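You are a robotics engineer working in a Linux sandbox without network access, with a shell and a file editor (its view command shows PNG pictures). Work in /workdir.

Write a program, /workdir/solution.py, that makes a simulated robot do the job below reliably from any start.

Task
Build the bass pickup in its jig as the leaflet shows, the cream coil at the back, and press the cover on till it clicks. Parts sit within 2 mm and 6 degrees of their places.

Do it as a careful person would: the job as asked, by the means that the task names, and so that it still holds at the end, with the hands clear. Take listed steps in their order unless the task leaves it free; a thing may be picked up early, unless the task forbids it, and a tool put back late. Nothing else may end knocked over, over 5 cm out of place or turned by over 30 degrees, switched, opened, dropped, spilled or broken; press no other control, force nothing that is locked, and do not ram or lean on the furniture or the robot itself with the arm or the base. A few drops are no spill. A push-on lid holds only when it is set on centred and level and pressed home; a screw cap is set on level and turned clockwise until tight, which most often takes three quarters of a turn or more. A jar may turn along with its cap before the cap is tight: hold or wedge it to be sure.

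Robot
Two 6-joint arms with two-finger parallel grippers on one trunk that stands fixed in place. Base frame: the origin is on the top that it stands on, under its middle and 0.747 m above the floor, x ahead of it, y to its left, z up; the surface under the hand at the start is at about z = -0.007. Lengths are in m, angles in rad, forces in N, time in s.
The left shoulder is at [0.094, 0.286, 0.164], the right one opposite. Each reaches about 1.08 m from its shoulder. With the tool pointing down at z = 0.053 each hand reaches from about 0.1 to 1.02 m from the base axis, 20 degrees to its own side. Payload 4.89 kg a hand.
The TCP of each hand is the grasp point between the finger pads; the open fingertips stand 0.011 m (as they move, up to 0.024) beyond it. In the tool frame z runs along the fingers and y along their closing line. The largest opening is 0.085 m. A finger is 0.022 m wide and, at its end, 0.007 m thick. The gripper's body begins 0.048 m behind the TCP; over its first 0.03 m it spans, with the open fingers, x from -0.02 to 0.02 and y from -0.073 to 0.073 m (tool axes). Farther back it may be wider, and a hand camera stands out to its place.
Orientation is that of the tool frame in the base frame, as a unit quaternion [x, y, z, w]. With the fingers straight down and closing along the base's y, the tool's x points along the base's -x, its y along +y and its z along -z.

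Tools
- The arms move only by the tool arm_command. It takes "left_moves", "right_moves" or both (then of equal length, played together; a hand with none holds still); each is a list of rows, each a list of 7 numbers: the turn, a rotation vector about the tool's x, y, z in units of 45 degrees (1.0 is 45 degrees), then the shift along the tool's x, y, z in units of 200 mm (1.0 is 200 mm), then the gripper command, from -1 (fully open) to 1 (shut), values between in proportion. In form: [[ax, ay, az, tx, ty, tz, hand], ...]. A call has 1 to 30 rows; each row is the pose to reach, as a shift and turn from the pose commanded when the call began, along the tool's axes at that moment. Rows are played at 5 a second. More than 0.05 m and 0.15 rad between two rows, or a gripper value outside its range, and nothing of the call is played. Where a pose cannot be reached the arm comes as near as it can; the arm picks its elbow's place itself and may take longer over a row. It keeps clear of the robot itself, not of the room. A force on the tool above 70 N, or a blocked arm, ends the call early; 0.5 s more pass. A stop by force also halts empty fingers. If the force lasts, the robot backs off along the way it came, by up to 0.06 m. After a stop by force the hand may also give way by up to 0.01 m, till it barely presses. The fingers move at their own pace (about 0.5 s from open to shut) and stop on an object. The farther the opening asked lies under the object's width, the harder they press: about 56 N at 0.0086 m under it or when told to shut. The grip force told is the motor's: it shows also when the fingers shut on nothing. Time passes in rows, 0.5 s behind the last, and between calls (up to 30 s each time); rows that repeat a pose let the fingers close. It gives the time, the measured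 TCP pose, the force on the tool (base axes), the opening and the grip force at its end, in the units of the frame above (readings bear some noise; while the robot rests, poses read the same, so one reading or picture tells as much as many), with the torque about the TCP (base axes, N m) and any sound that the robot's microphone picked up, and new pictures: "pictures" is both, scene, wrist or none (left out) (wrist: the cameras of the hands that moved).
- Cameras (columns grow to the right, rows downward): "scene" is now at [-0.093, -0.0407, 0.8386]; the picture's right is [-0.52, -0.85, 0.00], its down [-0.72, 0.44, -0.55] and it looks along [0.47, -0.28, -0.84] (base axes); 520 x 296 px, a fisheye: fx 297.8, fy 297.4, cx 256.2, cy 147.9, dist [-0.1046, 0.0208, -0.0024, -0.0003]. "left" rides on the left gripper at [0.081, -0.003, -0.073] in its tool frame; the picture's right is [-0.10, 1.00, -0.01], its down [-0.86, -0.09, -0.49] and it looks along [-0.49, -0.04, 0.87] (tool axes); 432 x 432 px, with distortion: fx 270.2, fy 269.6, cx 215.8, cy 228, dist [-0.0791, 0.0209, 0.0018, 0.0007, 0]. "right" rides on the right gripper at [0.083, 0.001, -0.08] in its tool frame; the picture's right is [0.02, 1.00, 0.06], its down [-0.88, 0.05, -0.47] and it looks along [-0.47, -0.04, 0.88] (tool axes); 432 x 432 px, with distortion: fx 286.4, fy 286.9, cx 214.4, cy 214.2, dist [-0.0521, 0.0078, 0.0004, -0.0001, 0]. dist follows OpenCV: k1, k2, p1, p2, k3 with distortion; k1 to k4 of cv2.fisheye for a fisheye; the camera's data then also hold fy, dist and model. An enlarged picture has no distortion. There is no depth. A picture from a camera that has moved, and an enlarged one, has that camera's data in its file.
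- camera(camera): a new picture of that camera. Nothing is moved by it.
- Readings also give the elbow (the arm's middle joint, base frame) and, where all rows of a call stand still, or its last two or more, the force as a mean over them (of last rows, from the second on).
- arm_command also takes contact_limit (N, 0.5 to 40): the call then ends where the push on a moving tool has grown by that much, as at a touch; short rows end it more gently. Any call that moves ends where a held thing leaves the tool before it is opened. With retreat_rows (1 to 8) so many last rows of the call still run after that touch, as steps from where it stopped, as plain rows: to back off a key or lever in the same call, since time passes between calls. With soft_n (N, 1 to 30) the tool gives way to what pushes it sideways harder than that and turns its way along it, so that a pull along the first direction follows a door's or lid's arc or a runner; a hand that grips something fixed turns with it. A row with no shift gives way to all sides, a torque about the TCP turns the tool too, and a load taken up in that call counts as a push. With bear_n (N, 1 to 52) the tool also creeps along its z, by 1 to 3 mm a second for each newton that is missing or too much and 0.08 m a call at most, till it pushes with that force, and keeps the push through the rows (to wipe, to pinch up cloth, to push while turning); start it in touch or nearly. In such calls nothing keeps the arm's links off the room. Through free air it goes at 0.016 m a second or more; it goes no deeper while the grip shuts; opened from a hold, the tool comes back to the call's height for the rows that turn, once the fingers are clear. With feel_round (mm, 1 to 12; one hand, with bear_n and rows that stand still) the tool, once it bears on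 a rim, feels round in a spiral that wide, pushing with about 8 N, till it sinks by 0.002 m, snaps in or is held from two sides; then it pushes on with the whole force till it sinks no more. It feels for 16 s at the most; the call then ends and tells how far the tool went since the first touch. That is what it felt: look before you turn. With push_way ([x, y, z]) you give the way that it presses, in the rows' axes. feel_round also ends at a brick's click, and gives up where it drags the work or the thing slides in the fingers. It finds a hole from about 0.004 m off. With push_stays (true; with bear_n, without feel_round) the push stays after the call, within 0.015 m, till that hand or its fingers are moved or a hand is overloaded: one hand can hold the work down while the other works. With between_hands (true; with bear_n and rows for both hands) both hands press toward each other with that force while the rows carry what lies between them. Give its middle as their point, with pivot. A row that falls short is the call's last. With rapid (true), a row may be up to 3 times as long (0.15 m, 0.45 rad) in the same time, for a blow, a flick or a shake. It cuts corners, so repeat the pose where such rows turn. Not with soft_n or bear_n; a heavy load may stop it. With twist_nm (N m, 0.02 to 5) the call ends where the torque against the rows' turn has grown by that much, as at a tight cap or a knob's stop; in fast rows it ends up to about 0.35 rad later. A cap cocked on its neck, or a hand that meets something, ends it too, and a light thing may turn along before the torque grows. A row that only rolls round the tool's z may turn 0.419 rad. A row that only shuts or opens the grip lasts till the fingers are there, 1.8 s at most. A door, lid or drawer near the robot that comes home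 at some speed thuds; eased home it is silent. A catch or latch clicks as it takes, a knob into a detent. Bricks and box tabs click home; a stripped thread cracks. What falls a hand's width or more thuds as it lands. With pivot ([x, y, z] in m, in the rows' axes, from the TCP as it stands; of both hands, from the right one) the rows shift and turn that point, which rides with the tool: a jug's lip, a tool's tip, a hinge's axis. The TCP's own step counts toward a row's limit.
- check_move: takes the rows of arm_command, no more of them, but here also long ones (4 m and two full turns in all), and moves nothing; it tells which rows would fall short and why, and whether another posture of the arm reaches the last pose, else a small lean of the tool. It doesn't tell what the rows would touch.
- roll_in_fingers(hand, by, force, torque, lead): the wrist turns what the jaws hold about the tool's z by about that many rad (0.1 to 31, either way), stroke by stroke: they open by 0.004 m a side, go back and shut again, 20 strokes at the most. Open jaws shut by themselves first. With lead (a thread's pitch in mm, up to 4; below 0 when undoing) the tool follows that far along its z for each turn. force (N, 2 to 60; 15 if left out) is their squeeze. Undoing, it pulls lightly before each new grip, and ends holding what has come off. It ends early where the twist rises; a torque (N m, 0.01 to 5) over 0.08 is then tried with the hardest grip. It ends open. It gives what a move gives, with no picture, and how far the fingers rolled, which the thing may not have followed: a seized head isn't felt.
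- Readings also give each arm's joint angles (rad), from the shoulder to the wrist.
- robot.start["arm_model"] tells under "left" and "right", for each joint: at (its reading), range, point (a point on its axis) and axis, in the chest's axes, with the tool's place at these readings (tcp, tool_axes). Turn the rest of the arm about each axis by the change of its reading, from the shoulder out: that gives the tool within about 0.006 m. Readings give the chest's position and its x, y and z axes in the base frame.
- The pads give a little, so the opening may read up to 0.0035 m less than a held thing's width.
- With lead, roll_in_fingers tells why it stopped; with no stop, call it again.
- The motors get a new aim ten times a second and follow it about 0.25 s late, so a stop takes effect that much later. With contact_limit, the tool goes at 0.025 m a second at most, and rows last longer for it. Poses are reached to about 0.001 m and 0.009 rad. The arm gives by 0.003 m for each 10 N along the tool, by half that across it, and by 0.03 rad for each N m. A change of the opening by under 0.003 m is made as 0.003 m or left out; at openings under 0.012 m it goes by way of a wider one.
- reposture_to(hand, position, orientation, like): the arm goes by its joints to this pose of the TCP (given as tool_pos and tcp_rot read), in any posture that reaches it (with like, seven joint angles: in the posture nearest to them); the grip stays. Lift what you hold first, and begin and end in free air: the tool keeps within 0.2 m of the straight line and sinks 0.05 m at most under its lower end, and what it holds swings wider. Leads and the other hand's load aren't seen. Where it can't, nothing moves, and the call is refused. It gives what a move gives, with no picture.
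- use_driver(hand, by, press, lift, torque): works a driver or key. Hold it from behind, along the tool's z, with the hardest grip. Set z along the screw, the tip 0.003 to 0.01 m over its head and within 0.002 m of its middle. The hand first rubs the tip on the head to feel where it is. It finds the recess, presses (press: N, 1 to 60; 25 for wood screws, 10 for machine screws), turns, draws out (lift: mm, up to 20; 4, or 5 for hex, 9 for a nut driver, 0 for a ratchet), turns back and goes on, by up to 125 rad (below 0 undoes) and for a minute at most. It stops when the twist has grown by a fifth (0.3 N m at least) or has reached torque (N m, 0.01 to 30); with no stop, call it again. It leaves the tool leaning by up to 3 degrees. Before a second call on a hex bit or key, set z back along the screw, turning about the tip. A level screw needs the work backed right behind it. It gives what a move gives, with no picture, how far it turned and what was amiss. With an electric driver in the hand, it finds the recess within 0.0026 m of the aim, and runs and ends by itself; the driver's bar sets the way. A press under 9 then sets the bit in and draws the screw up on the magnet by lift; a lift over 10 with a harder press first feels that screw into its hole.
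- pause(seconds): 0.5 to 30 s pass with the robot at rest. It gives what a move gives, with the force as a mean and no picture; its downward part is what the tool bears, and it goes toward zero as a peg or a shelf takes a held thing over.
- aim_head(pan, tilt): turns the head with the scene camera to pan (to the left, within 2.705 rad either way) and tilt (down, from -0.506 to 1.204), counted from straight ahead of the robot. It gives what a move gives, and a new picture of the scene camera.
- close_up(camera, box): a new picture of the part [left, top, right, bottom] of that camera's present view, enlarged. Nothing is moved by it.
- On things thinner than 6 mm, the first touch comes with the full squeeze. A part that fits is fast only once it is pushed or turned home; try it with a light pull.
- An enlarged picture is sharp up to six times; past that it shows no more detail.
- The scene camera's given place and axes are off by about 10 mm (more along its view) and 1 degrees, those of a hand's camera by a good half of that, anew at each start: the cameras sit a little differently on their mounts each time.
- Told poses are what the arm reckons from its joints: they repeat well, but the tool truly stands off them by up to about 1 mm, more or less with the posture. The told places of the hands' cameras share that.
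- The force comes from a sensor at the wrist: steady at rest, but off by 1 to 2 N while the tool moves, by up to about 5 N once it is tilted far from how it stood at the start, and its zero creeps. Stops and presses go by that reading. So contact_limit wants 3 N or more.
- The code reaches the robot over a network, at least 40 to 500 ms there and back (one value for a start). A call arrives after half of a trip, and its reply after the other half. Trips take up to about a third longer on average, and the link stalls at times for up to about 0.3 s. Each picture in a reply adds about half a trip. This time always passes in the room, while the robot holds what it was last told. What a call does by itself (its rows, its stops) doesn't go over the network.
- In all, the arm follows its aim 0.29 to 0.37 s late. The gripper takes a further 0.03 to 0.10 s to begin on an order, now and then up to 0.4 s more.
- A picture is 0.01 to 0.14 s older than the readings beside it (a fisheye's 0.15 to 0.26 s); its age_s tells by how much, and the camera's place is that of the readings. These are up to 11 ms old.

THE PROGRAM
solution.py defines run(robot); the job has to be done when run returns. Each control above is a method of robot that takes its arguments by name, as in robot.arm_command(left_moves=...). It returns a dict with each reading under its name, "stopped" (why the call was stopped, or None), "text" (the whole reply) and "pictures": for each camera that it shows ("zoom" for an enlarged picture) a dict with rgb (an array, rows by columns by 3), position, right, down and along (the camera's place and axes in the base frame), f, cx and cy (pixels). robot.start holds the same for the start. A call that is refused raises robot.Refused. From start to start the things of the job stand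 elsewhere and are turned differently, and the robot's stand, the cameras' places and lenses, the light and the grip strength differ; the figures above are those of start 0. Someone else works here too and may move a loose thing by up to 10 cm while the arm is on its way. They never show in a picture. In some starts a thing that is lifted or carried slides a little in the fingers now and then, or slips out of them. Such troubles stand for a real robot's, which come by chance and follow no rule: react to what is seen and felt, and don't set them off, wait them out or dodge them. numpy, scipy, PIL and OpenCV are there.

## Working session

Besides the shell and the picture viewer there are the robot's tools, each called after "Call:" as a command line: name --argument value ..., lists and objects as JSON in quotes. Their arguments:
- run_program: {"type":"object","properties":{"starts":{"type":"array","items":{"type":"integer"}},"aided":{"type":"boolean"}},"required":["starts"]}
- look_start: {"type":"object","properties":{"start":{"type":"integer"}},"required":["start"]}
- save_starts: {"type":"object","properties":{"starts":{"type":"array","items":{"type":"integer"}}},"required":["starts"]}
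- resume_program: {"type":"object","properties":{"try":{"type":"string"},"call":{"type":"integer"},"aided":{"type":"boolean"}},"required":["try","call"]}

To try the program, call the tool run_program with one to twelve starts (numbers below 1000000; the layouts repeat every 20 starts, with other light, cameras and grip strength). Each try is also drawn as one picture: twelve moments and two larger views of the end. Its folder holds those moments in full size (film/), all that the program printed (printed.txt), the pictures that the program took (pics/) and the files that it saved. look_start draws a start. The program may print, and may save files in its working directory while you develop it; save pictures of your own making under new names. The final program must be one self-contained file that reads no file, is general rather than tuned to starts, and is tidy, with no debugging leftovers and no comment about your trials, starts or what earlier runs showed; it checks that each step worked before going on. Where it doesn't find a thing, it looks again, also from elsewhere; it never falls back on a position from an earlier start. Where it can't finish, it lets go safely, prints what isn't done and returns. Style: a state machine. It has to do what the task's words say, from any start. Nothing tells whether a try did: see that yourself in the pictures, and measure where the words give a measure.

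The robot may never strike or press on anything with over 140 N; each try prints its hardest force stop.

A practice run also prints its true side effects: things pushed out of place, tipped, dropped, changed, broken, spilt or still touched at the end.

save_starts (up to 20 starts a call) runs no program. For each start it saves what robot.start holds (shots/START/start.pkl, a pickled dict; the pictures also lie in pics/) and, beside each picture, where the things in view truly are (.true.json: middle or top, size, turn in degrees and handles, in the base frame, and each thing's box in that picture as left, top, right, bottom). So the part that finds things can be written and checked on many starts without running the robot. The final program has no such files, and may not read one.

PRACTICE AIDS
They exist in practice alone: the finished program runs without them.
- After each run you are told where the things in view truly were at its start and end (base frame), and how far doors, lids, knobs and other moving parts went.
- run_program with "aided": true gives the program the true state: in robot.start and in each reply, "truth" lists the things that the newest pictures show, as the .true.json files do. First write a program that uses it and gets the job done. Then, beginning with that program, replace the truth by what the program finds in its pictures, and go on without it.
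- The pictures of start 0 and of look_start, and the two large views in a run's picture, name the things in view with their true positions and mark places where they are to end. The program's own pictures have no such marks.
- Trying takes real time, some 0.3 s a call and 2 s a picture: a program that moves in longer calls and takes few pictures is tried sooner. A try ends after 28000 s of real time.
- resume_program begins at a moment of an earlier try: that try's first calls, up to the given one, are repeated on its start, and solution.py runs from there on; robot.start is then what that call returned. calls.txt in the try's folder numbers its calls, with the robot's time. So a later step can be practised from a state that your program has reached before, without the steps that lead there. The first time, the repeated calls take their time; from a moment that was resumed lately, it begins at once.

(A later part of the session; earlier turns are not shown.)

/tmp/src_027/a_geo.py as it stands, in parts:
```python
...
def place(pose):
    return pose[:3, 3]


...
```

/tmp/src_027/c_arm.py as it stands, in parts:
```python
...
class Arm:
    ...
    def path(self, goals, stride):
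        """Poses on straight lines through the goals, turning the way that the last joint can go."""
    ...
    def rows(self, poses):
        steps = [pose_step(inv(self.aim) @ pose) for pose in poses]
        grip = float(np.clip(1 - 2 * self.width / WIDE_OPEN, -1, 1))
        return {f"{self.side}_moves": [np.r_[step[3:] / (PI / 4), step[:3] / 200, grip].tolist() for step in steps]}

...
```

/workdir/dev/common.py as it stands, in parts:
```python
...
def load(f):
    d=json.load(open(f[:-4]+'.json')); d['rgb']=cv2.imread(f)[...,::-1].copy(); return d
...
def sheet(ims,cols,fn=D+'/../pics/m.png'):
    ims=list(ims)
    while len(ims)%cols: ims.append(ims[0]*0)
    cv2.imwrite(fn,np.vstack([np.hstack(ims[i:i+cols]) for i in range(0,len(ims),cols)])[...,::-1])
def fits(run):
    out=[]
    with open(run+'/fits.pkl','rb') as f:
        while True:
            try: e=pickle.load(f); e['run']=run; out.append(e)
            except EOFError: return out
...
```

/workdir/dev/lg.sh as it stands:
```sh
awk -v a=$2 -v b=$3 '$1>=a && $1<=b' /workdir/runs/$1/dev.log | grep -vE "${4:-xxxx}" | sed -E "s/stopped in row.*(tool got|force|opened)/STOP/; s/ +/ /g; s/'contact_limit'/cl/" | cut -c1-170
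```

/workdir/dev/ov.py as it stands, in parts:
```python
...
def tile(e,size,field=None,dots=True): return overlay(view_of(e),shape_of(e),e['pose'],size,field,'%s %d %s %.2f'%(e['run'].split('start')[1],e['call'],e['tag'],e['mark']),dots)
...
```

Call:
run_program --starts '[120,121,122,123,124,125,126,127,128,129]'

```text
start 120: the program ran to its end; ended at 511 s after 399 calls; force stops 0; side effects: none; picture: runs/027_start120/film.png
truly, at the start (base frame, m): bar magnet middle [0.169, 0.219, 0.015], turned -121.0 degrees; cream coil middle [0.229, 0.222, 0.011], turned -87.0 degrees; black coil middle [0.305, 0.167, 0.011], turned -32.0 degrees; pickup cover middle [0.343, -0.011, 0.016], turned -175.0 degrees; blue band t-shirt middle [0.654, 0.458, 0.035], its own corners (two of the hem, then the upper outer ends) [[0.639, 0.569, -0.005], [0.677, 0.442, -0.005], [0.526, 0.545, -0.005], [0.713, 0.533, -0.006]], the middle of its top edge [0.629, 0.331, -0.004], 13% lying open; pickup leaflet middle [0.578, 0.085, 0.126], turned -95.0 degrees
truly, at the end (base frame, m): cream coil middle [0.253, 0.048, 0.032], turned -87.0 degrees; black coil middle [0.231, 0.046, 0.032], turned 93.0 degrees; pole piece middle [0.232, 0.02, 0.03], turned -33.0 degrees; pole piece middle [0.252, 0.074, 0.03], turned 22.0 degrees; pole piece middle [0.254, 0.039, 0.03], turned -166.0 degrees; pole piece middle [0.23, 0.073, 0.03], turned -118.0 degrees; pole piece middle [0.253, 0.057, 0.03], turned -98.0 degrees; pole piece middle [0.232, 0.037, 0.03], turned -142.0 degrees; pole piece middle [0.231, 0.055, 0.03], turned 105.0 degrees; pole piece middle [0.254, 0.022, 0.03], turned -143.0 degrees; pickup cover middle [0.242, 0.047, 0.03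], turned 93.0 degrees; pickup base plate middle [0.242, 0.047, 0.023], turned -87.0 degrees; pickup kit board middle [0.284, 0.049, 0.006], turned -87.0 degrees; pickup leaflet middle [0.578, 0.085, 0.126], turned -95.0 degrees
The pickup is built and its cover has clicked home.

start 121: the program ran to its end; ended at 813 s after 536 calls; force stops 0; side effects: none; picture: runs/027_start121/film.png
truly, at the start (base frame, m): bar magnet middle [0.159, 0.186, 0.016], turned 93.0 degrees; cream coil middle [0.21, 0.139, 0.012], turned -117.0 degrees; black coil middle [0.274, 0.204, 0.012], turned -84.0 degrees; pole piece middle [0.392, -0.104, 0.018], turned -121.0 degrees; pole piece middle [0.357, -0.043, 0.018], turned -78.0 degrees; pole piece middle [0.357, -0.072, 0.018], turned -167.0 degrees; pickup cover middle [0.328, 0.056, 0.018], turned -165.0 degrees; pickup leaflet middle [0.549, 0.075, 0.127], turned -83.0 degrees; blue band t-shirt middle [0.628, 0.448, 0.036], its own corners (two of the hem, then the upper outer ends) [[0.607, 0.558, -0.004], [0.652, 0.433, -0.005], [0.496, 0.528, -0.004], [0.683, 0.525, -0.005]], the middle of its top edge [0.609, 0.32, -0.003], 13% lying open; pickup kit board middle [0.278, 0.022, 0.008], turned -84.0 degrees; pickup base plate middle [0.235, 0.017, 0.025], turned -84.0 degrees
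truly, at the end (base frame, m): cream coil middle [0.247, 0.019, 0.034], turned -84.0 degrees; black coil middle [0.224, 0.017, 0.034], turned -84.0 degrees; pole piece middle [0.246, 0.028, 0.032], turned -52.0 degrees; pole piece middle [0.249, -0.008, 0.032], turned -9.0 degrees; pole piece middle [0.221, 0.044, 0.032], turned -4.0 degrees; pole piece middle [0.248, 0.01, 0.032], turned -133.0 degrees; pole piece middle [0.223, 0.026, 0.032], turned -109.0 degrees; pole piece middle [0.244, 0.046, 0.032], turned -13.0 degrees; pole piece middle [0.226, -0.011, 0.032], turned 39.0 degrees; pole piece middle [0.225, 0.007, 0.032], turned 78.0 degrees; pickup cover middle [0.235, 0.018, 0.032], turned -84.0 degrees; pickup base plate middle [0.235, 0.018, 0.025], turned -84.0 degrees; pickup kit board middle [0.278, 0.022, 0.008], turned -84.0 degrees; pickup leaflet middle [0.549, 0.075, 0.127], turned -83.0 degrees
The pickup is built and its cover has clicked home.

start 122: the program ran to its end; ended at 648 s after 385 calls; force stops 0; side effects: none; picture: runs/027_start122/film.png
truly, at the start (base frame, m): bar magnet middle [0.253, 0.156, 0.021], turned 87.0 degrees; cream coil middle [0.316, 0.152, 0.017], turned -93.0 degrees; black coil middle [0.418, 0.055, 0.017], turned 113.0 degrees; pole piece middle [0.477, -0.19, 0.022], turned -7.0 degrees; pole piece middle [0.415, -0.171, 0.022], turned -33.0 degrees; pickup cover middle [0.45, -0.087, 0.022], turned 88.0 degrees; pickup leaflet middle [0.631, -0.051, 0.131], turned -93.0 degrees; blue band t-shirt middle [0.766, 0.332, 0.04], its own corners (two of the hem, then the upper outer ends) [[0.763, 0.445, 0.0], [0.787, 0.314, 0.0], [0.648, 0.432, 0.0], [0.832, 0.401, -0.001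]], the middle of its top edge [0.727, 0.209, 0.001], 13% lying open; pickup base plate middle [0.311, -0.032, 0.03], turned -93.0 degrees; pickup kit board middle [0.354, -0.035, 0.012], turned -93.0 degrees
truly, at the end (base frame, m): cream coil middle [0.323, -0.033, 0.039], turned -93.0 degrees; black coil middle [0.299, -0.032, 0.039], turned 87.0 degrees; pole piece middle [0.298, -0.059, 0.037], turned -153.0 degrees; pole piece middle [0.324, -0.024, 0.037], turned -36.0 degrees; pole piece middle [0.321, -0.061, 0.037], turned -14.0 degrees; pole piece middle [0.322, -0.042, 0.037], turned 31.0 degrees; pole piece middle [0.299, -0.042, 0.037], turned 144.0 degrees; pole piece middle [0.324, -0.006, 0.037], turned 65.0 degrees; pole piece middle [0.301, -0.004, 0.037], turned -82.0 degrees; pole piece middle [0.3, -0.022, 0.037], turned 165.0 degrees; pickup cover middle [0.311, -0.033, 0.036], turned 87.0 degrees; pickup base plate middle [0.311, -0.033, 0.03], turned -93.0 degrees; pickup kit board middle [0.354, -0.035, 0.012], turned -93.0 degrees; pickup leaflet middle [0.631, -0.051, 0.131], turned -93.0 degrees
The pickup is built and its cover has clicked home.

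start 123: the program ran to its end; ended at 867 s after 559 calls; force stops 0; side effects: none; picture: runs/027_start123/film.png
truly, at the start (base frame, m): bar magnet middle [0.226, 0.191, 0.017], turned -103.0 degrees; cream coil middle [0.231, 0.129, 0.013], turned -145.0 degrees; black coil middle [0.336, 0.174, 0.013], turned -97.0 degrees; pole piece middle [0.435, -0.036, 0.019], turned 127.0 degrees; pole piece middle [0.459, 0.073, 0.019], turned -23.0 degrees; pickup cover middle [0.361, 0.013, 0.018], turned -159.0 degrees; blue band t-shirt middle [0.734, 0.338, 0.037], its own corners (two of the hem, then the upper outer ends) [[0.738, 0.451, -0.003], [0.754, 0.319, -0.003], [0.623, 0.445, -0.003], [0.805, 0.403, -0.004]], the middle of its top edge [0.688, 0.217, -0.002], 13% lying open; pickup leaflet middle [0.584, -0.018, 0.128], turned -96.0 degrees
truly, at the end (base frame, m): cream coil middle [0.27, 0.001, 0.034], turned -97.0 degrees; black coil middle [0.248, 0.004, 0.034], turned -97.0 degrees; pole piece middle [0.251, 0.031, 0.032], turned 131.0 degrees; pole piece middle [0.247, -0.005, 0.032], turned 59.0 degrees; pole piece middle [0.267, -0.026, 0.032], turned 73.0 degrees; pole piece middle [0.274, 0.028, 0.032], turned 154.0 degrees; pole piece middle [0.271, 0.01, 0.032], turned 118.0 degrees; pole piece middle [0.269, -0.008, 0.032], turned -86.0 degrees; pole piece middle [0.249, 0.013, 0.032], turned -87.0 degrees; pole piece middle [0.244, -0.023, 0.032], turned 29.0 degrees; pickup cover middle [0.259, 0.002, 0.032], turned 83.0 degrees; pickup base plate middle [0.259, 0.002, 0.026], turned -97.0 degrees; pickup kit board middle [0.301, -0.002, 0.009], turned -97.0 degrees; pickup leaflet middle [0.584,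 -0.018, 0.128], turned -96.0 degrees
The pickup is built and its cover has clicked home.

start 124: the program ran to its end; ended at 940 s after 721 calls; force stops 0; side effects: none; picture: runs/027_start124/film.png
truly, at the start (base frame, m): bar magnet middle [0.136, 0.219, 0.013], turned -84.0 degrees; cream coil middle [0.198, 0.225, 0.01], turned -84.0 degrees; black coil middle [0.259, 0.231, 0.01], turned -84.0 degrees; pickup cover middle [0.331, 0.038, 0.015], turned 174.0 degrees; pickup leaflet middle [0.539, 0.077, 0.124], turned -84.0 degrees; blue band t-shirt middle [0.612, 0.476, 0.033], its own corners (two of the hem, then the upper outer ends) [[0.592, 0.587, -0.007], [0.636, 0.462, -0.007], [0.48, 0.556, -0.007], [0.667, 0.554, -0.007]], the middle of its top edge [0.594, 0.348, -0.005], 13% lying open
truly, at the end (base frame, m): cream coil middle [0.232, 0.046, 0.031], turned -84.0 degrees; black coil middle [0.209, 0.044, 0.031], turned -84.0 degrees; pole piece middle [0.231, 0.055, 0.029], turned 51.0 degrees; pole piece middle [0.229, 0.073, 0.029], turned -104.0 degrees; pole piece middle [0.206, 0.071, 0.029], turned 62.0 degrees; pole piece middle [0.233, 0.037, 0.029], turned 165.0 degrees; pole piece middle [0.21, 0.035, 0.029], turned -176.0 degrees; pole piece middle [0.208, 0.053, 0.029], turned 78.0 degrees; pole piece middle [0.234, 0.019, 0.029], turned -25.0 degrees; pole piece middle [0.212, 0.017, 0.029], turned 159.0 degrees; pickup cover middle [0.221, 0.045, 0.029], turned 96.0 degrees; pickup base plate middle [0.221, 0.045, 0.022], turned -84.0 degrees; pickup kit board middle [0.263, 0.05, 0.005], turned -84.0 degrees; pickup leaflet middle [0.539, 0.077, 0.124], turned -84.0 degrees
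The pickup is built and its cover has clicked home.

start 125: the program ran to its end; ended at 689 s after 552 calls; force stops 0; side effects: none; picture: runs/027_start125/film.png
truly, at the start (base frame, m): bar magnet middle [0.218, 0.118, 0.014], turned -84.0 degrees; cream coil middle [0.288, 0.056, 0.011], turned 90.0 degrees; black coil middle [0.393, 0.067, 0.011], turned -57.0 degrees; pole piece middle [0.427, -0.284, 0.016], turned -81.0 degrees; pole piece middle [0.457, -0.202, 0.016], turned -71.0 degrees; pole piece middle [0.376, -0.372, 0.005], turned -117.0 degrees; pole piece middle [0.446, -0.154, 0.016], turned -13.0 degrees; pole piece middle [0.39, -0.159, 0.016], turned -153.0 degrees; pickup cover middle [0.456, -0.018, 0.016], turned -73.0 degrees; pickup leaflet middle [0.626, -0.01, 0.125], turned -83.0 degrees; pickup kit board middle [0.346, -0.048, 0.006], turned -84.0 degrees; pickup base plate middle [0.304, -0.053, 0.023], turned -84.0 degrees
truly, at the end (base frame, m): cream coil middle [0.315, -0.051, 0.032], turned 97.0 degrees; black coil middle [0.293, -0.054, 0.032], turned -84.0 degrees; pole piece middle [0.191, -0.307, 0.005], turned 81.0 degrees; pole piece middle [0.289, -0.027, 0.03], turned 15.0 degrees; pole piece middle [0.316, -0.06, 0.03], turned 66.0 degrees; pole piece middle [0.318, -0.078, 0.03], turned -72.0 degrees; pickup cover middle [0.456, -0.018, 0.016], turned -73.0 degrees; pickup base plate middle [0.304, -0.053, 0.023], turned -84.0 degrees; pickup kit board middle [0.346, -0.048, 0.006], turned -84.0 degrees
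Not done: pole 3 of the black coil, pole 4 of the black coil, cover

start 126: the program ran to its end; ended at 621 s after 396 calls; force stops 0; side effects: none; picture: runs/027_start126/film.png
truly, at the start (base frame, m): bar magnet middle [0.225, 0.252, 0.02], turned -84.0 degrees; cream coil middle [0.289, 0.259, 0.016], turned -84.0 degrees; black coil middle [0.364, 0.198, 0.016], turned 71.0 degrees; pole piece middle [0.438, -0.075, 0.022], turned -41.0 degrees; pole piece middle [0.471, -0.05, 0.022], turned 64.0 degrees; pole piece middle [0.515, 0.085, 0.022], turned 63.0 degrees; pole piece middle [0.377, -0.069, 0.022], turned 80.0 degrees; pickup cover middle [0.437, 0.095, 0.022], turned 38.0 degrees; pickup leaflet middle [0.634, 0.107, 0.13], turned -84.0 degrees; pickup kit board middle [0.357, 0.078, 0.011], turned -84.0 degrees; pickup base plate middle [0.313, 0.073, 0.029], turned -84.0 degrees; blue band t-shirt middle [0.704, 0.506, 0.039], its own corners (two of the hem, then the upper outer ends) [[0.683, 0.617, -0.001], [0.729, 0.492, -0.001], [0.572, 0.586, -0.001], [0.759, 0.584, -0.002]], the middle of its top edge [0.686, 0.378, 0.0], 13% lying open
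truly, at the end (base frame, m): cream coil middle [0.326, 0.075, 0.038], turned -84.0 degrees; black coil middle [0.302, 0.073, 0.038], turned 96.0 degrees; pole piece middle [0.301, 0.082, 0.036], turned 21.0 degrees; pole piece middle [0.304, 0.064, 0.036], turned 130.0 degrees; pole piece middle [0.325, 0.085, 0.036], turned -106.0 degrees; pole piece middle [0.329, 0.047, 0.036], turned -66.0 degrees; pole piece middle [0.323, 0.103, 0.036], turned -3.0 degrees; pole piece middle [0.305, 0.045, 0.036], turned 130.0 degrees; pole piece middle [0.327, 0.066, 0.036], turned -84.0 degrees; pole piece middle [0.299, 0.101, 0.036], turned 152.0 degrees; pickup cover middle [0.314, 0.074, 0.036], turned 96.0 degrees; pickup base plate middle [0.314, 0.074, 0.029], turned -84.0 degrees; pickup kit board middle [0.357, 0.078, 0.011], turned -84.0 degrees; pickup leaflet middle [0.634, 0.107, 0.13], turned -84.0 degrees
The pickup is built and its cover has clicked home.

start 127: the program ran to its end; ended at 705 s after 410 calls; force stops 0; side effects: none; picture: runs/027_start127/film.png
truly, at the start (base frame, m): bar magnet middle [0.273, 0.193, 0.016], turned -95.0 degrees; cream coil middle [0.334, 0.187, 0.012], turned -95.0 degrees; black coil middle [0.391, 0.13, 0.012], turned -55.0 degrees; pickup cover middle [0.462, 0.041, 0.018], turned 3.0 degrees; pickup leaflet middle [0.64, -0.021, 0.127], turned -95.0 degrees; pickup kit board middle [0.364, 0.005, 0.008], turned -95.0 degrees; pickup base plate middle [0.322, 0.009, 0.025], turned -95.0 degrees
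truly, at the end (base frame, m): cream coil middle [0.333, 0.008, 0.034], turned -95.0 degrees; black coil middle [0.311, 0.009, 0.034], turned -95.0 degrees; pole piece middle [0.334, 0.017, 0.031], turned 117.0 degrees; pole piece middle [0.308, -0.017, 0.031], turned -124.0 degrees; pole piece middle [0.31, 0.0, 0.031], turned 36.0 degrees; pole piece middle [0.331, -0.019, 0.031], turned -129.0 degrees; pole piece middle [0.313, 0.036, 0.031], turned 50.0 degrees; pole piece middle [0.312, 0.018, 0.031], turned 39.0 degrees; pole piece middle [0.332, -0.001, 0.031], turned -48.0 degrees; pole piece middle [0.336, 0.035, 0.031], turned -106.0 degrees; pickup cover middle [0.322, 0.009, 0.031], turned -95.0 degrees; pickup base plate middle [0.322, 0.009, 0.025], turned -95.0 degrees; pickup kit board middle [0.364, 0.005, 0.008], turned -95.0 degrees; pickup leaflet middle [0.64, -0.021, 0.127], turned -95.0 degrees
The pickup is built and its cover has clicked home.

start 128: the program ran to its end; ended at 551 s after 363 calls; force stops 0; side effects: none; picture: runs/027_start128/film.png
truly, at the start (base frame, m): bar magnet middle [0.277, 0.232, 0.022], turned 81.0 degrees; cream coil middle [0.296, 0.16, 0.018], turned -120.0 degrees; black coil middle [0.392, 0.219, 0.018], turned -97.0 degrees; pole piece middle [0.379, -0.023, 0.023], turned -103.0 degrees; pickup cover middle [0.427, 0.084, 0.023], turned 66.0 degrees; pickup leaflet middle [0.633, 0.016, 0.132], turned -96.0 degrees; blue band t-shirt middle [0.789, 0.376, 0.041], its own corners (two of the hem, then the upper outer ends) [[0.793, 0.488, 0.001], [0.809, 0.356, 0.0], [0.678, 0.483, 0.0], [0.86, 0.44, 0.0]], the middle of its top edge [0.743, 0.255, 0.002], 13% lying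 open; pickup kit board middle [0.355, 0.035, 0.013], turned -97.0 degrees; pickup base plate middle [0.311, 0.041, 0.031], turned -97.0 degrees
truly, at the end (base frame, m): cream coil middle [0.323, 0.04, 0.04], turned -97.0 degrees; black coil middle [0.3, 0.043, 0.04], turned -97.0 degrees; pole piece middle [0.297, 0.015, 0.038], turned 138.0 degrees; pole piece middle [0.299, 0.033, 0.038], turned 70.0 degrees; pole piece middle [0.301, 0.052, 0.038], turned -21.0 degrees; pole piece middle [0.327, 0.067, 0.038], turned -130.0 degrees; pole piece middle [0.303, 0.07, 0.038], turned 72.0 degrees; pole piece middle [0.324, 0.049, 0.038], turned 37.0 degrees; pole piece middle [0.32, 0.012, 0.038], turned -122.0 degrees; pole piece middle [0.322, 0.03, 0.038], turned -146.0 degrees; pickup cover middle [0.311, 0.041, 0.038], turned 83.0 degrees; pickup base plate middle [0.311, 0.041, 0.031], turned -97.0 degrees; pickup kit board middle [0.355, 0.035, 0.013], turned -97.0 degrees; pickup leaflet middle [0.633, 0.016, 0.132], turned -96.0 degrees
The pickup is built and its cover has clicked home.

start 129: the program ran to its end; ended at 576 s after 444 calls; force stops 0; side effects: none; picture: runs/027_start129/film.png
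truly, at the start (base frame, m): bar magnet middle [0.251, 0.235, 0.017], turned -96.0 degrees; cream coil middle [0.314, 0.228, 0.013], turned -96.0 degrees; black coil middle [0.386, 0.166, 0.013], turned 57.0 degrees; pickup cover middle [0.407, 0.03, 0.018], turned 138.0 degrees; pickup leaflet middle [0.618, 0.02, 0.127], turned -96.0 degrees; blue band t-shirt middle [0.771, 0.387, 0.036], its own corners (two of the hem, then the upper outer ends) [[0.774, 0.5, -0.004], [0.792, 0.368, -0.004], [0.659, 0.493, -0.004], [0.841, 0.452, -0.004]], the middle of its top edge [0.727, 0.266, -0.002], 13% lying open
truly, at the end (base frame, m): cream coil middle [0.31, 0.046, 0.035], turned -96.0 degrees; black coil middle [0.288, 0.048, 0.035], turned 84.0 degrees; pole piece middle [0.284, 0.021, 0.032], turned -86.0 degrees; pole piece middle [0.309, 0.037, 0.032], turned 76.0 degrees; pole piece middle [0.287, 0.039, 0.032], turned -146.0 degrees; pole piece middle [0.313, 0.073, 0.032], turned 164.0 degrees; pole piece middle [0.29, 0.075, 0.032], turned 140.0 degrees; pole piece middle [0.307, 0.019, 0.032], turned 140.0 degrees; pole piece middle [0.289, 0.057, 0.032], turned 14.0 degrees; pole piece middle [0.311, 0.055, 0.032], turned 137.0 degrees; pickup cover middle [0.299, 0.047, 0.032], turned -96.0 degrees; pickup base plate middle [0.299, 0.047, 0.026], turned -96.0 degrees; pickup kit board middle [0.341, 0.042, 0.008], turned -96.0 degrees; pickup leaflet middle [0.618, 0.02, 0.127], turned -96.0 degrees
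The pickup is built and its cover has clicked home.
```

```bash
cd /workdir/dev && grep -n "seen" ../runs/027_start125/dev.log | head -16 | cut -c1-110; grep -E "STATE" ../runs/027_start125/dev.log | awk '{printf "%s:%s ",$1,$3}' | tail -c 900; echo; tail -1 ../runs/027_start125/dev.log | cut -c1-100
```

```text
29:44   seen cover [454.26 -16.8   16.37] 107.16 True 0.92
30:44   seen cream coil [286.82  56.27  11.09] 89.71 True 0.74
31:44   seen black coil [391.94  68.5   11.09] 123.49 True 0.74
32:44   seen magnet [216.88 118.51  14.8 ] 96.56 True 0.71
33:44   seen pole [ 196.18 -206.27    4.92] -0.0 True 0.87
34:44   seen pole [ 425.81 -282.48   16.56] -0.0 True 0.83
35:44   seen pole [ 443.98 -152.52   16.56] -0.0 True 0.83
36:44   seen pole [ 389.03 -157.7    16.56] -0.0 True 0.81
37:44   seen pole [ 455.44 -200.98   16.56] -0.0 True 0.8
38:44   seen pole [ 179.03 -162.83    4.92] -0.0 True 0.77
39:44   seen pole [ 190.28 -306.15    4.92] -0.0 True 0.73
40:44   seen pole [ 375.04 -370.32    4.92] -0.0 True 0.64
er 394:survey 396:recover 396:survey 398:recover 398:survey 400:recover 400:survey 402:recover 402:survey 404:recover 404:survey 406:recover 406:survey 408:recover 408:survey 410:recover 410:survey 412:recover 412:survey 414:recover 414:survey 416:recover 416:survey 418:recover 418:survey 420:recover 420:survey 422:recover 422:survey 424:recover 424:survey 426:recover 426:survey 428:recover 428:survey 430:recover 430:survey 432:recover 432:survey 434:recover 434:survey 436:recover 436:survey 438:recover 438:survey 440:recover 440:survey 442:recover 442:survey 444:recover 444:survey 446:recover 446:survey 448:recover 448:survey 450:recover 450:survey 452:recover 452:survey 454:recover 454:survey 456:recover 456:survey 458:recover 458:survey 460:recover 460:survey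 462:recover 462:survey 464:recover 464:survey 466:recover 466:survey 468:recover 468:survey 470:recover 470:survey 470:give_up 
472   cmd l 3 [ 194.6 -346.3  208.7] err [ 0.    0.    0.   -0.02 -0.01 -8.49] F [0.0, -0.8, -0.1] o
```

View /workdir/runs/027_start125/film.png

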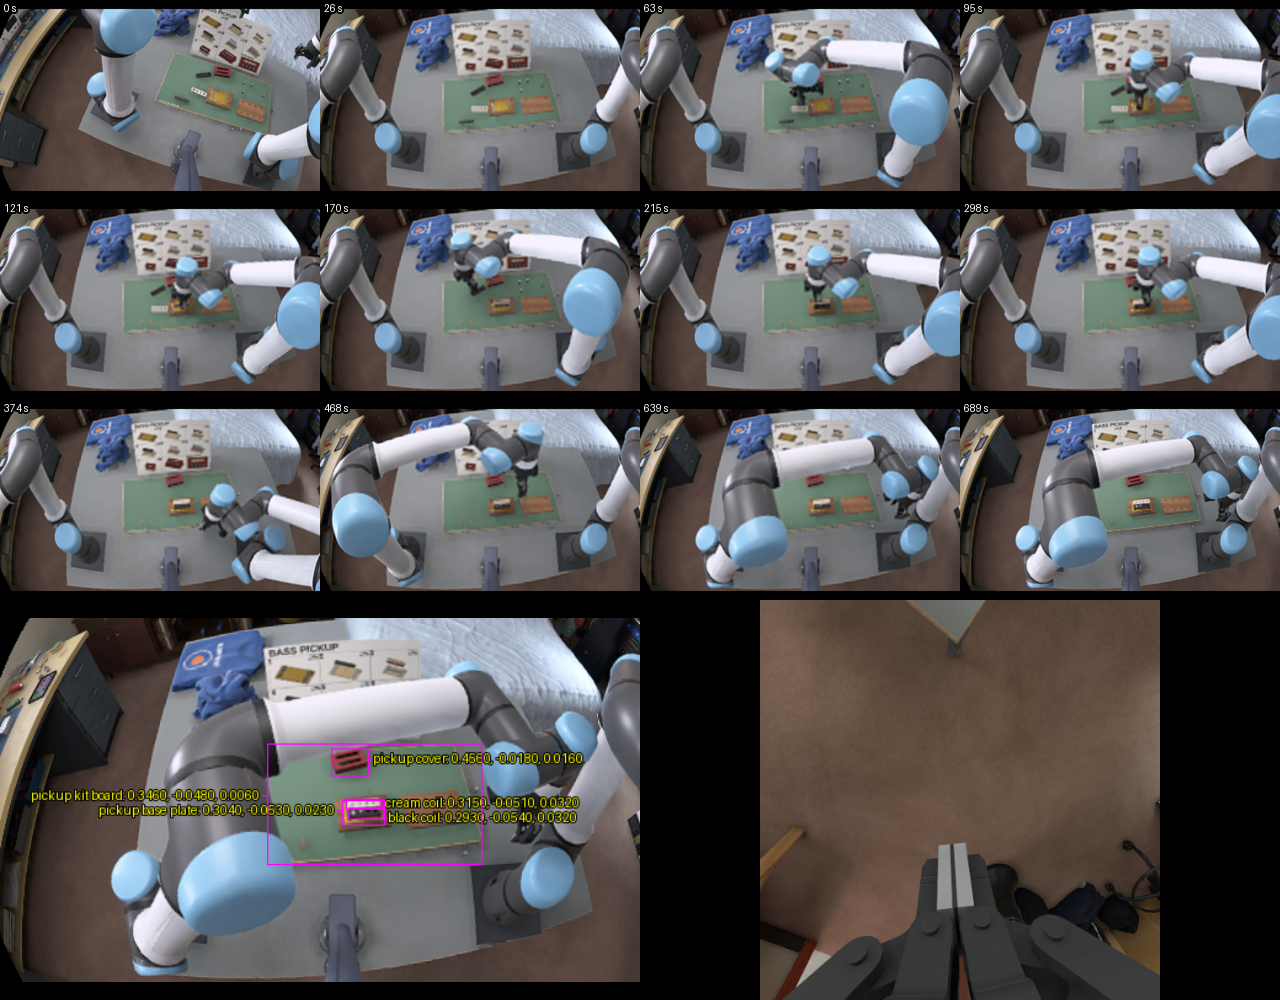

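```bash
cd /workdir/dev && n=$(grep -n REFUSAL ../runs/027_start125/dev.log | head -1 | cut -d: -f1); sed -n "$((n-22)),$((n+45))p" ../runs/027_start125/dev.log | sed -E 's/ +/ /g' | cut -c1-420 | grep -v '^ *[~^]*$'; for s in 024_start85 023_start65 022_start45; do echo $s; grep -E "plan left|second \[1[89]" ../runs/$s/dev.log | cut -c1-100; done
```

```text
277 cmd l 18 [302.6 -38.5 148.4] err [ 1.28 0.15 0.05 -2.83 0. 0. ] F [0.4, -0.4, 0.5] open 85.3 0.1 t 433.8
279 cmd l 2 [362.9 -44.1 128.3] err [ 0.49 -0.51 0.15 -5.66 0. -0. ] F [0.4, -0.1, 0.4] open 85.3 0.1 t 436.2
281 cmd l 2 [303. -44.3 83.8] err [ 0.69 -0.61 -0.35 -2.83 0. -0. ] F [0.3, -0.7, 0.5] open 85.3 0.1 t 438.5
283 cmd l 15 [317.1 -15.3 97.5] err [ 0.29 0.11 -0.13 5.48 1.48 5.81] F [0.5, -0.1, 0.1] open 85.3 0.0 t 443.5
285 cmd l 4 [ 316.3 -123.4 118.8] err [ 1.09 0.21 -0.35 -2. -4. -0. ] F [0.4, -0.1, 0.3] open 85.3 0.0 t 446.2
287 cmd l 3 [346.8 -59. 86.8] err [ 0.71 -0.39 -0.25 1.56 -1.29 2.36] F [0.3, -0.2, 0.5] open 85.3 0.1 t 448.7
289 cmd l 3 [318.2 6.6 118.2] err [-0.81 0.21 0.25 6. 4. 4. ] F [0.5, -0.4, 0.6] open 85.3 0.0 t 451.2
291 cmd l 4 [ 317.8 -101.3 97.2] err [-0.41 0.29 0.43 0.83 -1.94 -0.49] F [0.3, -0.6, 0.3] open 85.3 0.0 t 454.0
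293 cmd l 17 [ 302.5 -110.4 81.8] err [-0.08 0.11 -0.42 -0. 2.99 0. ] F [0.5, -0.7, 0.4] open 85.3 0.1 t 459.3
295 cmd l 6 [302.2 -43.8 118.4] err [-0.39 -0.19 0.14 4.2 0.4 -0.63] F [0.5, -0.6, -0.3] open 85.3 0.1 t 462.4
297 cmd l 3 [302.6 1.2 167.7] err [-0.19 0.21 0.75 1.41 -4.24 -1.41] F [0.5, -0.5, 0.0] open 85.3 0.1 t 464.9
299 cmd l 4 [ 302.1 -113.5 208.8] err [ 0.11 -0.29 -0.35 1.41 -1.41 -1.41] F [0.3, 0.1, 0.6] open 85.3 0.0 t 467.7
301 cmd l 3 [362.2 -73.9 128.8] err [-0.29 -0.19 -0.35 2.83 -5.65 -1.41] F [0.1, -0.5, 0.9] open 85.3 0.0 t 470.3
303 cmd l 2 [303.2 -73.5 83.5] err [ 0.11 0.81 -0.05 -0. -2.83 -2.83] F [0.4, -0.5, 0.4] open 85.3 0.0 t 472.7
304 CAL left [303.98 -52.63 17.9 ] -1.46 scale 99.51 [-0.29 5.56 2.8 1.34 -9.46 -0.86] miss 0.35
307 plan left cost 0.07 gap 5 yaw -90.0 lean 0.0 refused 2
309 cmd l 8 [ 190.2 -348.9 106.7] err [ 2.25 -0.08 0.61 -0.04 -2.89 -2.83] F [0.3, -0.4, -0.1] open 54.3 0.0 t 477.3
310 first [0.7 1.67 9.92] True 0.34
310 STATE pass_over pole 3 of the black coil
310 STATE survey pole 3 of the black coil
311 cmd l 7 [ 190.8 -348.5 206.9] err [ 0.8 0.59 153.1 1.37 -4.3 -2.83] F [0.4, -0.6, -0.1] open 54.3 0.1 t 479.7
312 cmd l 20 [ 194.7 -346.3 208.6] err [ 354.81 -728.31 151.4 4.07 -2.61 1356.73] F [0.3, -1.0, 0.2] open 54.3 0.0 t 480.9
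312 REFUSAL Traceback (most recent call last):
 File "solution.py", line 1102, in run
 state = state() if self.visits[state] <= MOST_VISITS else self.give_up
 File "solution.py", line 1447, in survey
 self.use(None)
 File "solution.py", line 1138, in use
 self.arm.park()
 File "solution.py", line 695, in park
 return self.swing(*self.base[:2] + PARK_RADIUS * np.array([np.cos(bearing), np.sin(bearing)]))
 File "solution.py", line 691, in swing
 return self.move(*goals, stride=48)
 File "solution.py", line 652, in move
 return all(self.command(poses[i:i + 20], **options) for i in range(0, len(poses), 20))
 File "solution.py", line 652, in <genexpr>
 return all(self.command(poses[i:i + 20], **options) for i in range(0, len(poses), 20))
 File "solution.py", line 627, in command
 reply = self.robot.arm_command(**self.rows(poses), **options)
 File "solution.py", line 1796, in call
 r = getattr(s.robot, name)(**kw); s.calls += 1; Counting.n = s.calls
Refused: row 1 steps farther than a row can; nothing moved
312 STATE recover pole 3 of the black coil
312 STATE survey pole 3 of the black coil
313 cmd l 4 [ 194.6 -346.3 208.7] err [ 0.64 0.11 151.3 -0. -0. 0. ] F [0.3, -0.6, 0.2] open 54.3 0.1 t 482.3
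314 cmd l 20 [ 194.6 -346.3 208.7] err [ 354. -730.5 151.3 4.07 -2.61 1356.81] F [0.3, -0.9, 0.3] open 54.3 0.2 t 483.5
314 REFUSAL Traceback (most recent call last):
 File "solution.py", line 1102, in run
 state = state() if self.visits[state] <= MOST_VISITS else self.give_up
 File "solution.py", line 1447, in survey
 self.use(None)
 File "solution.py", line 1138, in use
 self.arm.park()
024_start85
358   plan left cost 0.07 gap 5 yaw -90.0 lean -0.0 refused 2
362   plan left cost 0.02 gap 5 yaw -75.0 lean 0.0 refused 0
386   plan left cost 0.0 gap 5 yaw -60.0 lean 0.0 refused 0
390   plan left cost 0.0 gap 5 yaw -60.0 lean 0.0 refused 0
417   plan left cost 0.13 gap 5 yaw -72.83 lean 0.0 refused 0
421   plan left cost 0.13 gap 5 yaw -72.95 lean -0.0 refused 0
023_start65
304   plan left cost 0.07 gap 5 yaw -90.0 lean -0.0 refused 2
308   plan left cost 0.02 gap 5 yaw -75.0 lean -0.0 refused 0
328   plan left cost 0.02 gap 5 yaw -60.0 lean 0.0 refused 0
332   plan left cost 0.03 gap 5 yaw -75.0 lean -0.0 refused 0
352   plan left cost 0.0 gap 5 yaw -45.0 lean 0.0 refused 0
356   plan left cost 0.0 gap 5 yaw -45.0 lean -0.0 refused 0
376   plan left cost 0.0 gap 5 yaw -60.0 lean -0.0 refused 0
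380   plan left cost 0.0 gap 5 yaw -60.0 lean -0.0 refused 0
400   plan left cost 0.01 gap 5 yaw -45.0 lean 0.0 refused 0
404   plan left cost 0.01 gap 5 yaw -45.0 lean -0.0 refused 0
427   plan left cost 0.13 gap 5 yaw -72.92 lean 0.0 refused 0
431   plan left cost 0.13 gap 5 yaw -73.0 lean 0.0 refused 0
022_start45
339   plan left cost 0.07 gap 5 yaw -90.0 lean 0.0 refused 2
343   plan left cost 0.02 gap 5 yaw -75.0 lean 0.0 refused 0
372   plan left cost 0.02 gap 5 yaw -60.0 lean -0.0 refused 0
376   plan left cost 0.02 gap 5 yaw -60.0 lean 0.0 refused 0
392   plan left cost 0.01 gap 5 yaw -60.0 lean -0.0 refused 0
419   plan left cost 0.01 gap 5 yaw -45.0 lean 0.0 refused 0
423   plan left cost 0.01 gap 5 yaw -45.0 lean -0.0 refused 0
456   plan left cost 0.0 gap 5 yaw -60.0 lean 0.0 refused 0
460   plan left cost 0.0 gap 5 yaw -60.0 lean 0.0 refused 0
476   plan left cost 0.02 gap 5 yaw -60.0 lean -0.0 refused 0
506   plan left cost 0.13 gap 5 yaw -72.89 lean 0.0 refused 0
510   plan left cost 0.13 gap 5 yaw -72.86 lean 0.0 refused 0
```

```bash
cd /workdir/dev && cat om.py; sed -n 1,60p ov.py; ls ../runs/027_start125/pics | grep -E "^3(0[5-9]|1)"; sh lg.sh 027_start125 255 276 "xxx" | cut -c1-140
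```

```text
from ov import *
# om.py cols size field run:calls ...
ims=[]
for a in sys.argv[4:]:
    r,sel=a.split(':'); F=fits(glob.glob(D+'/../runs/'+r.replace('_','_start'))[0])
    ims+=[tile(e,int(sys.argv[2]),int(sys.argv[3]) or None) for e in F if str(e['call']) in sel.split(',')]
sheet(ims,int(sys.argv[1]))
from common import *
# ov.py run cols size call[,call..] | tag
def shape_of(e):
    s=e['scale']; k=e['shape']
    if not isinstance(k,str): sh=jig_shape(s); sh.edges,sh.blocks=k; return sh
    return {'jig':jig_shape,'magnet':magnet_shape,'pole':Pole,'cover':cover_shape}.get(k,coil_shape)(s)
def tile(e,size,field=None,dots=True): return overlay(view_of(e),shape_of(e),e['pose'],size,field,'%s %d %s %.2f'%(e['run'].split('start')[1],e['call'],e['tag'],e['mark']),dots)
if __name__=='__main__':
    F=fits(D+'/../runs/'+sys.argv[1]); sel=sys.argv[4].split(',')
    sheet([tile(e,int(sys.argv[3])) for e in F if str(e['call']) in sel or e['tag'] in sel],int(sys.argv[2]))
317_zoom.json
317_zoom.png
319_zoom.json
319_zoom.png
255 hold still [ 0.01 -0.08 0.01 -0.94 2.1 0. ] 0.64 free [-0.42 -0.05 0.45 -1.34 10.82 0. ] 0.65
256 jig [-0.38 0.16 -0. -0.04 -0. 0.48] 0.58
257 cmd r 1 [290.5 -43.3 85.2] err [-0.32 0.01 -0.04 2.39 3.16 -1.58] F [0.9, -0.8, 0.1] open 8.9 28.9 t 384.8
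258 cmd r 2 [290.4 -43.5 81.6] err [-0.13 0.13 -0.44 2.39 3.16 -1.58] F [1.0, -0.5, 0.2] open 8.9 28.6 {cl: 5} t 386.1
258 STATE insert pole 2 of the black coil
259 cmd r 1 [290.2 -43.5 79.4] err [-0.16 0.33 0.26 2.39 3.16 -1.58] F [0.5, -0.6, 0.5] open 8.9 28.9 {cl: 6} t 387.3
260 cmd r 9 [291.2 -43.8 63.4] err [ 0.26 -0.63 -0.54 2.39 3.16 -1.58] F [0.5, 0.0, 0.2] open 8.9 28.9 {cl: 8} t 390.1
260 inserted [0.19 0.58 5.24] 
261 cmd r 3 [291.2 -43.8 63.4] err [ 0.21 -0.5 -0.43 2.39 3.16 -1.58] F [0.7, -0.4, 0.5] open 15.7 0.1 t 391.8
262 cmd r 3 [291.2 -44. 82.7] err [ 0.4 -0.48 0.27 2.39 3.16 -1.58] F [0.1, -0.1, 0.0] open 15.7 0.0 t 393.4
262 STATE verify pole 2 of the black coil
263 cmd r 1 [291. -44. 89.9] err [-0.07 -0.24 0.44 2.66 2.99 -2.39] F [0.4, -0.7, -0.2] open 15.7 0.0 t 394.6
264 cmd r 3 [291.1 -43.9 89.9] err [-0.15 -0.31 0.36 2.66 2.99 -2.39] F [0.8, -0.1, -0.5] open 84.8 0.0 t 396.5
265 jig [-0.37 0.34 -0. -0.05 -0.05 -2.41] 0.55
266 VERIFY pole 2 of the black coil [ 0.03 0.29 -1.01 -3.02 0.38 -0. ] 0.85 True
266 STATE press pole 2 of the black coil
267 cmd r 3 [291.1 -43.9 89.8] err [-0.15 -0.31 0.46 2.66 2.99 -2.39] F [0.7, -0.4, -0.2] open 0.0 23.6 t 399.7
268 cmd r 1 [291.1 -43.9 89.8] err [-0.13 -0.14 0.69 2.66 2.98 -5.28] F [0.5, -0.3, -0.5] open 0.0 23.4 t 400.9
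269 cmd r 14 [291.1 -43.9 65.1] err [-0.13 -0.14 -2.11 2.66 2.98 -5.28] F [0.7, -0.2, 0.5] open 0.0 23.1 {cl: 4} STOP t 404.8
269 felt -1.39
269 PRESSED -1.39 False
270 cmd r 3 [291.2 -44. 85. ] err [ 0. -0.2 0.1 -4.32 1.17 3.19] F [0.5, -0.5, -0.4] open 0.0 22.9 t 406.3
270 STATE accept pole 2 of the black coil
270 STATE choose pole 3 of the black coil
270 STATE locate pole 3 of the black coil
271 cmd r 7 [291.3 -44.1 360.2] err [ 0.11 -0.25 -0.2 -0.16 2.82 3.19] F [0.2, -0.9, -0.1] open 0.0 23.3 t 408.8
272 cmd r 20 [ 340.8 -751.4 360.5] err [-0.1 -0.03 -0.5 -1.59 -3.67 -0.18] F [0.9, -0.6, -0.2] open 0.0 23.0 t 413.7
273 cmd r 12 [-119. -810.2 359.8] err [ 0.55 -0.58 0.2 1.83 0.8 3.69] F [0.8, -0.8, -0.1] open 0.0 23.1 t 417.1
274 cmd l 1 [-119. 810.6 360. ] err [ 0.01 -0.24 0. -1.11 2.45 4. ] F [0.2, -0.1, 0.3] open 85.3 0.0 t 418.2
275 cmd l 20 [550.6 451. 360.4] err [ 1.62 -0.62 -0.4 0.67 -3.94 -0.87] F [0.1, -0.4, 0.2] open 85.3 0.1 t 424.1
276 cmd l 15 [301.8 -50.9 361.1] err [ 1.62 0.17 -1.1 1.83 -0.82 2.19] F [0.7, 0.1, 0.5] open 85.3 0.1 t 428.3
```

```bash
cd /workdir/dev && python om.py 3 420 100 027_125:310 024_85:361,362 023_65:307,308; ls -la ../pics/m.png
```

```text
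-rw-r--r-- 1 agent agent 611389 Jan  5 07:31 ../pics/m.png
```

View /workdir/pics/m.png

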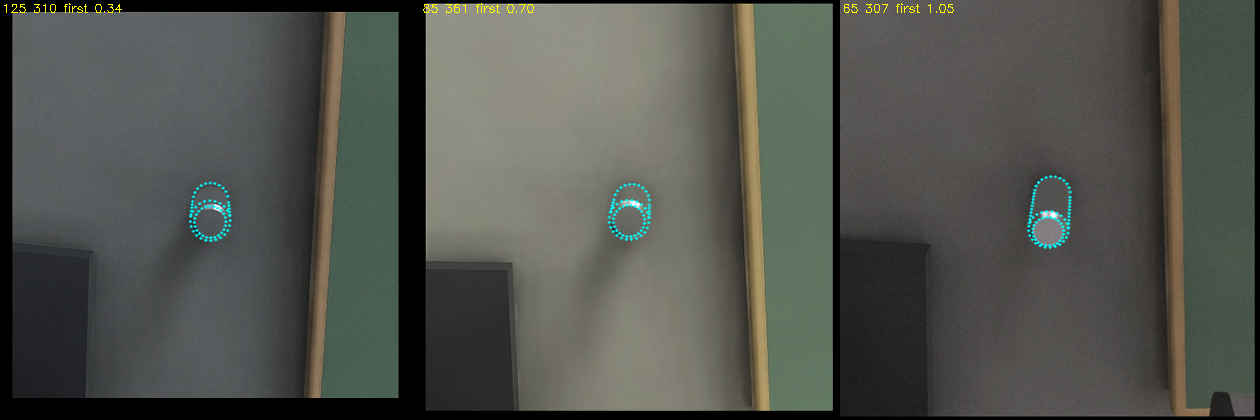

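```bash
cd /workdir/dev && cat > w8.py <<'EOF'
from ov import *
ims=[]; rows=[]
for d in sorted(glob.glob(D+'/../runs/02[2-7]_*')):
    if not os.path.exists(d+'/fits.pkl'): continue
    F=[]; f=open(d+'/fits.pkl','rb')
    while True:
        try: F.append(pickle.load(f))
        except EOFError: break
    low=[e['call'] for e in F if e['tag'] in('first','second') and e['mark']<0.58]
    for e in F:
        if e['tag'] in('first','second'): rows.append((e['shape'],e['tag'],e['mark']))
    if low:
        for e in fits(d):
            if e['call'] in low and e['tag'] in('first','second'):
                print(os.path.basename(d),e['call'],e['tag'],e['shape'],round(e['mark'],2),place(e['pose']).round())
                ims.append(tile(e,160,50,False))
sheet(ims,8)
print(len(rows))
EOF
python w8.py
```

```text
022_start1 66 second magnet 0.08 [164. 126.  12.]
022_start42 373 first cover 0.32 [ 434. -114.   23.]
022_start45 459 first pole 0.54 [ 376. -372.    5.]
022_start66 141 second magnet 0.14 [422.  -6.  13.]
023_start65 80 second cream coil 0.13 [287.  57.  10.]
023_start65 144 second black coil 0.52 [328. -10.  30.]
023_start68 51 second magnet 0.57 [276. 230.  22.]
023_start86 121 first pole 0.3 [327.  36.  49.]
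023_start86 463 first pole 0.29 [185. 254.  13.]
023_start86 488 first pole 0.3 [275.  21.  25.]
023_start86 507 second pole 0.39 [346. -58.   9.]
023_start86 516 second pole 0.24 [329.  39.  44.]
023_start86 693 first pole 0.19 [ 370. -145.   21.]
024_start80 78 first cream coil 0.45 [290. 177.  10.]
024_start80 95 first cream coil 0.55 [229. 222.  12.]
024_start80 124 first black coil 0.34 [189.  22.   4.]
024_start81 75 second cream coil 0.1 [211. 137.  12.]
024_start87 122 first black coil 0.49 [381. 145.  11.]
024_start87 126 first black coil 0.37 [369. 126.  16.]
024_start87 143 first black coil 0.49 [381. 145.  11.]
024_start87 147 first black coil 0.43 [374. 117.  -4.]
026_start69 50 second magnet 0.36 [251. 236.   3.]
027_start121 221 first pole 0.16 [ 183. -106.   11.]
027_start121 266 first pole 0.18 [137. -73.  11.]
027_start121 283 first pole 0.2 [128. -56.  -1.]
027_start121 347 first pole 0.18 [138. -73.  11.]
027_start121 388 first pole 0.14 [ 193. -137.   11.]
027_start121 398 first pole 0.46 [246. -18.  45.]
027_start121 453 first pole 0.21 [ 97. 244.  -1.]
027_start121 463 first pole 0.3 [224. -39.  26.]
027_start124 50 second magnet 0.37 [136. 218.   4.]
027_start124 72 second magnet 0.49 [136. 216.  13.]
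027_start124 266 first magnet 0.55 [224. -27.  25.]
027_start124 269 second magnet 0.38 [230. -26.   7.]
027_start124 325 first magnet 0.37 [188. -19.  10.]
027_start124 365 second magnet 0.54 [136. 216.  13.]
027_start125 310 first pole 0.34 [ 191. -304.   15.]
027_start126 125 first pole 0.4 [303.  24.  36.]
027_start126 349 first pole 0.33 [277.  13.  14.]
027_start129 396 second cover 0.13 [407.  31.  18.]
1122
```

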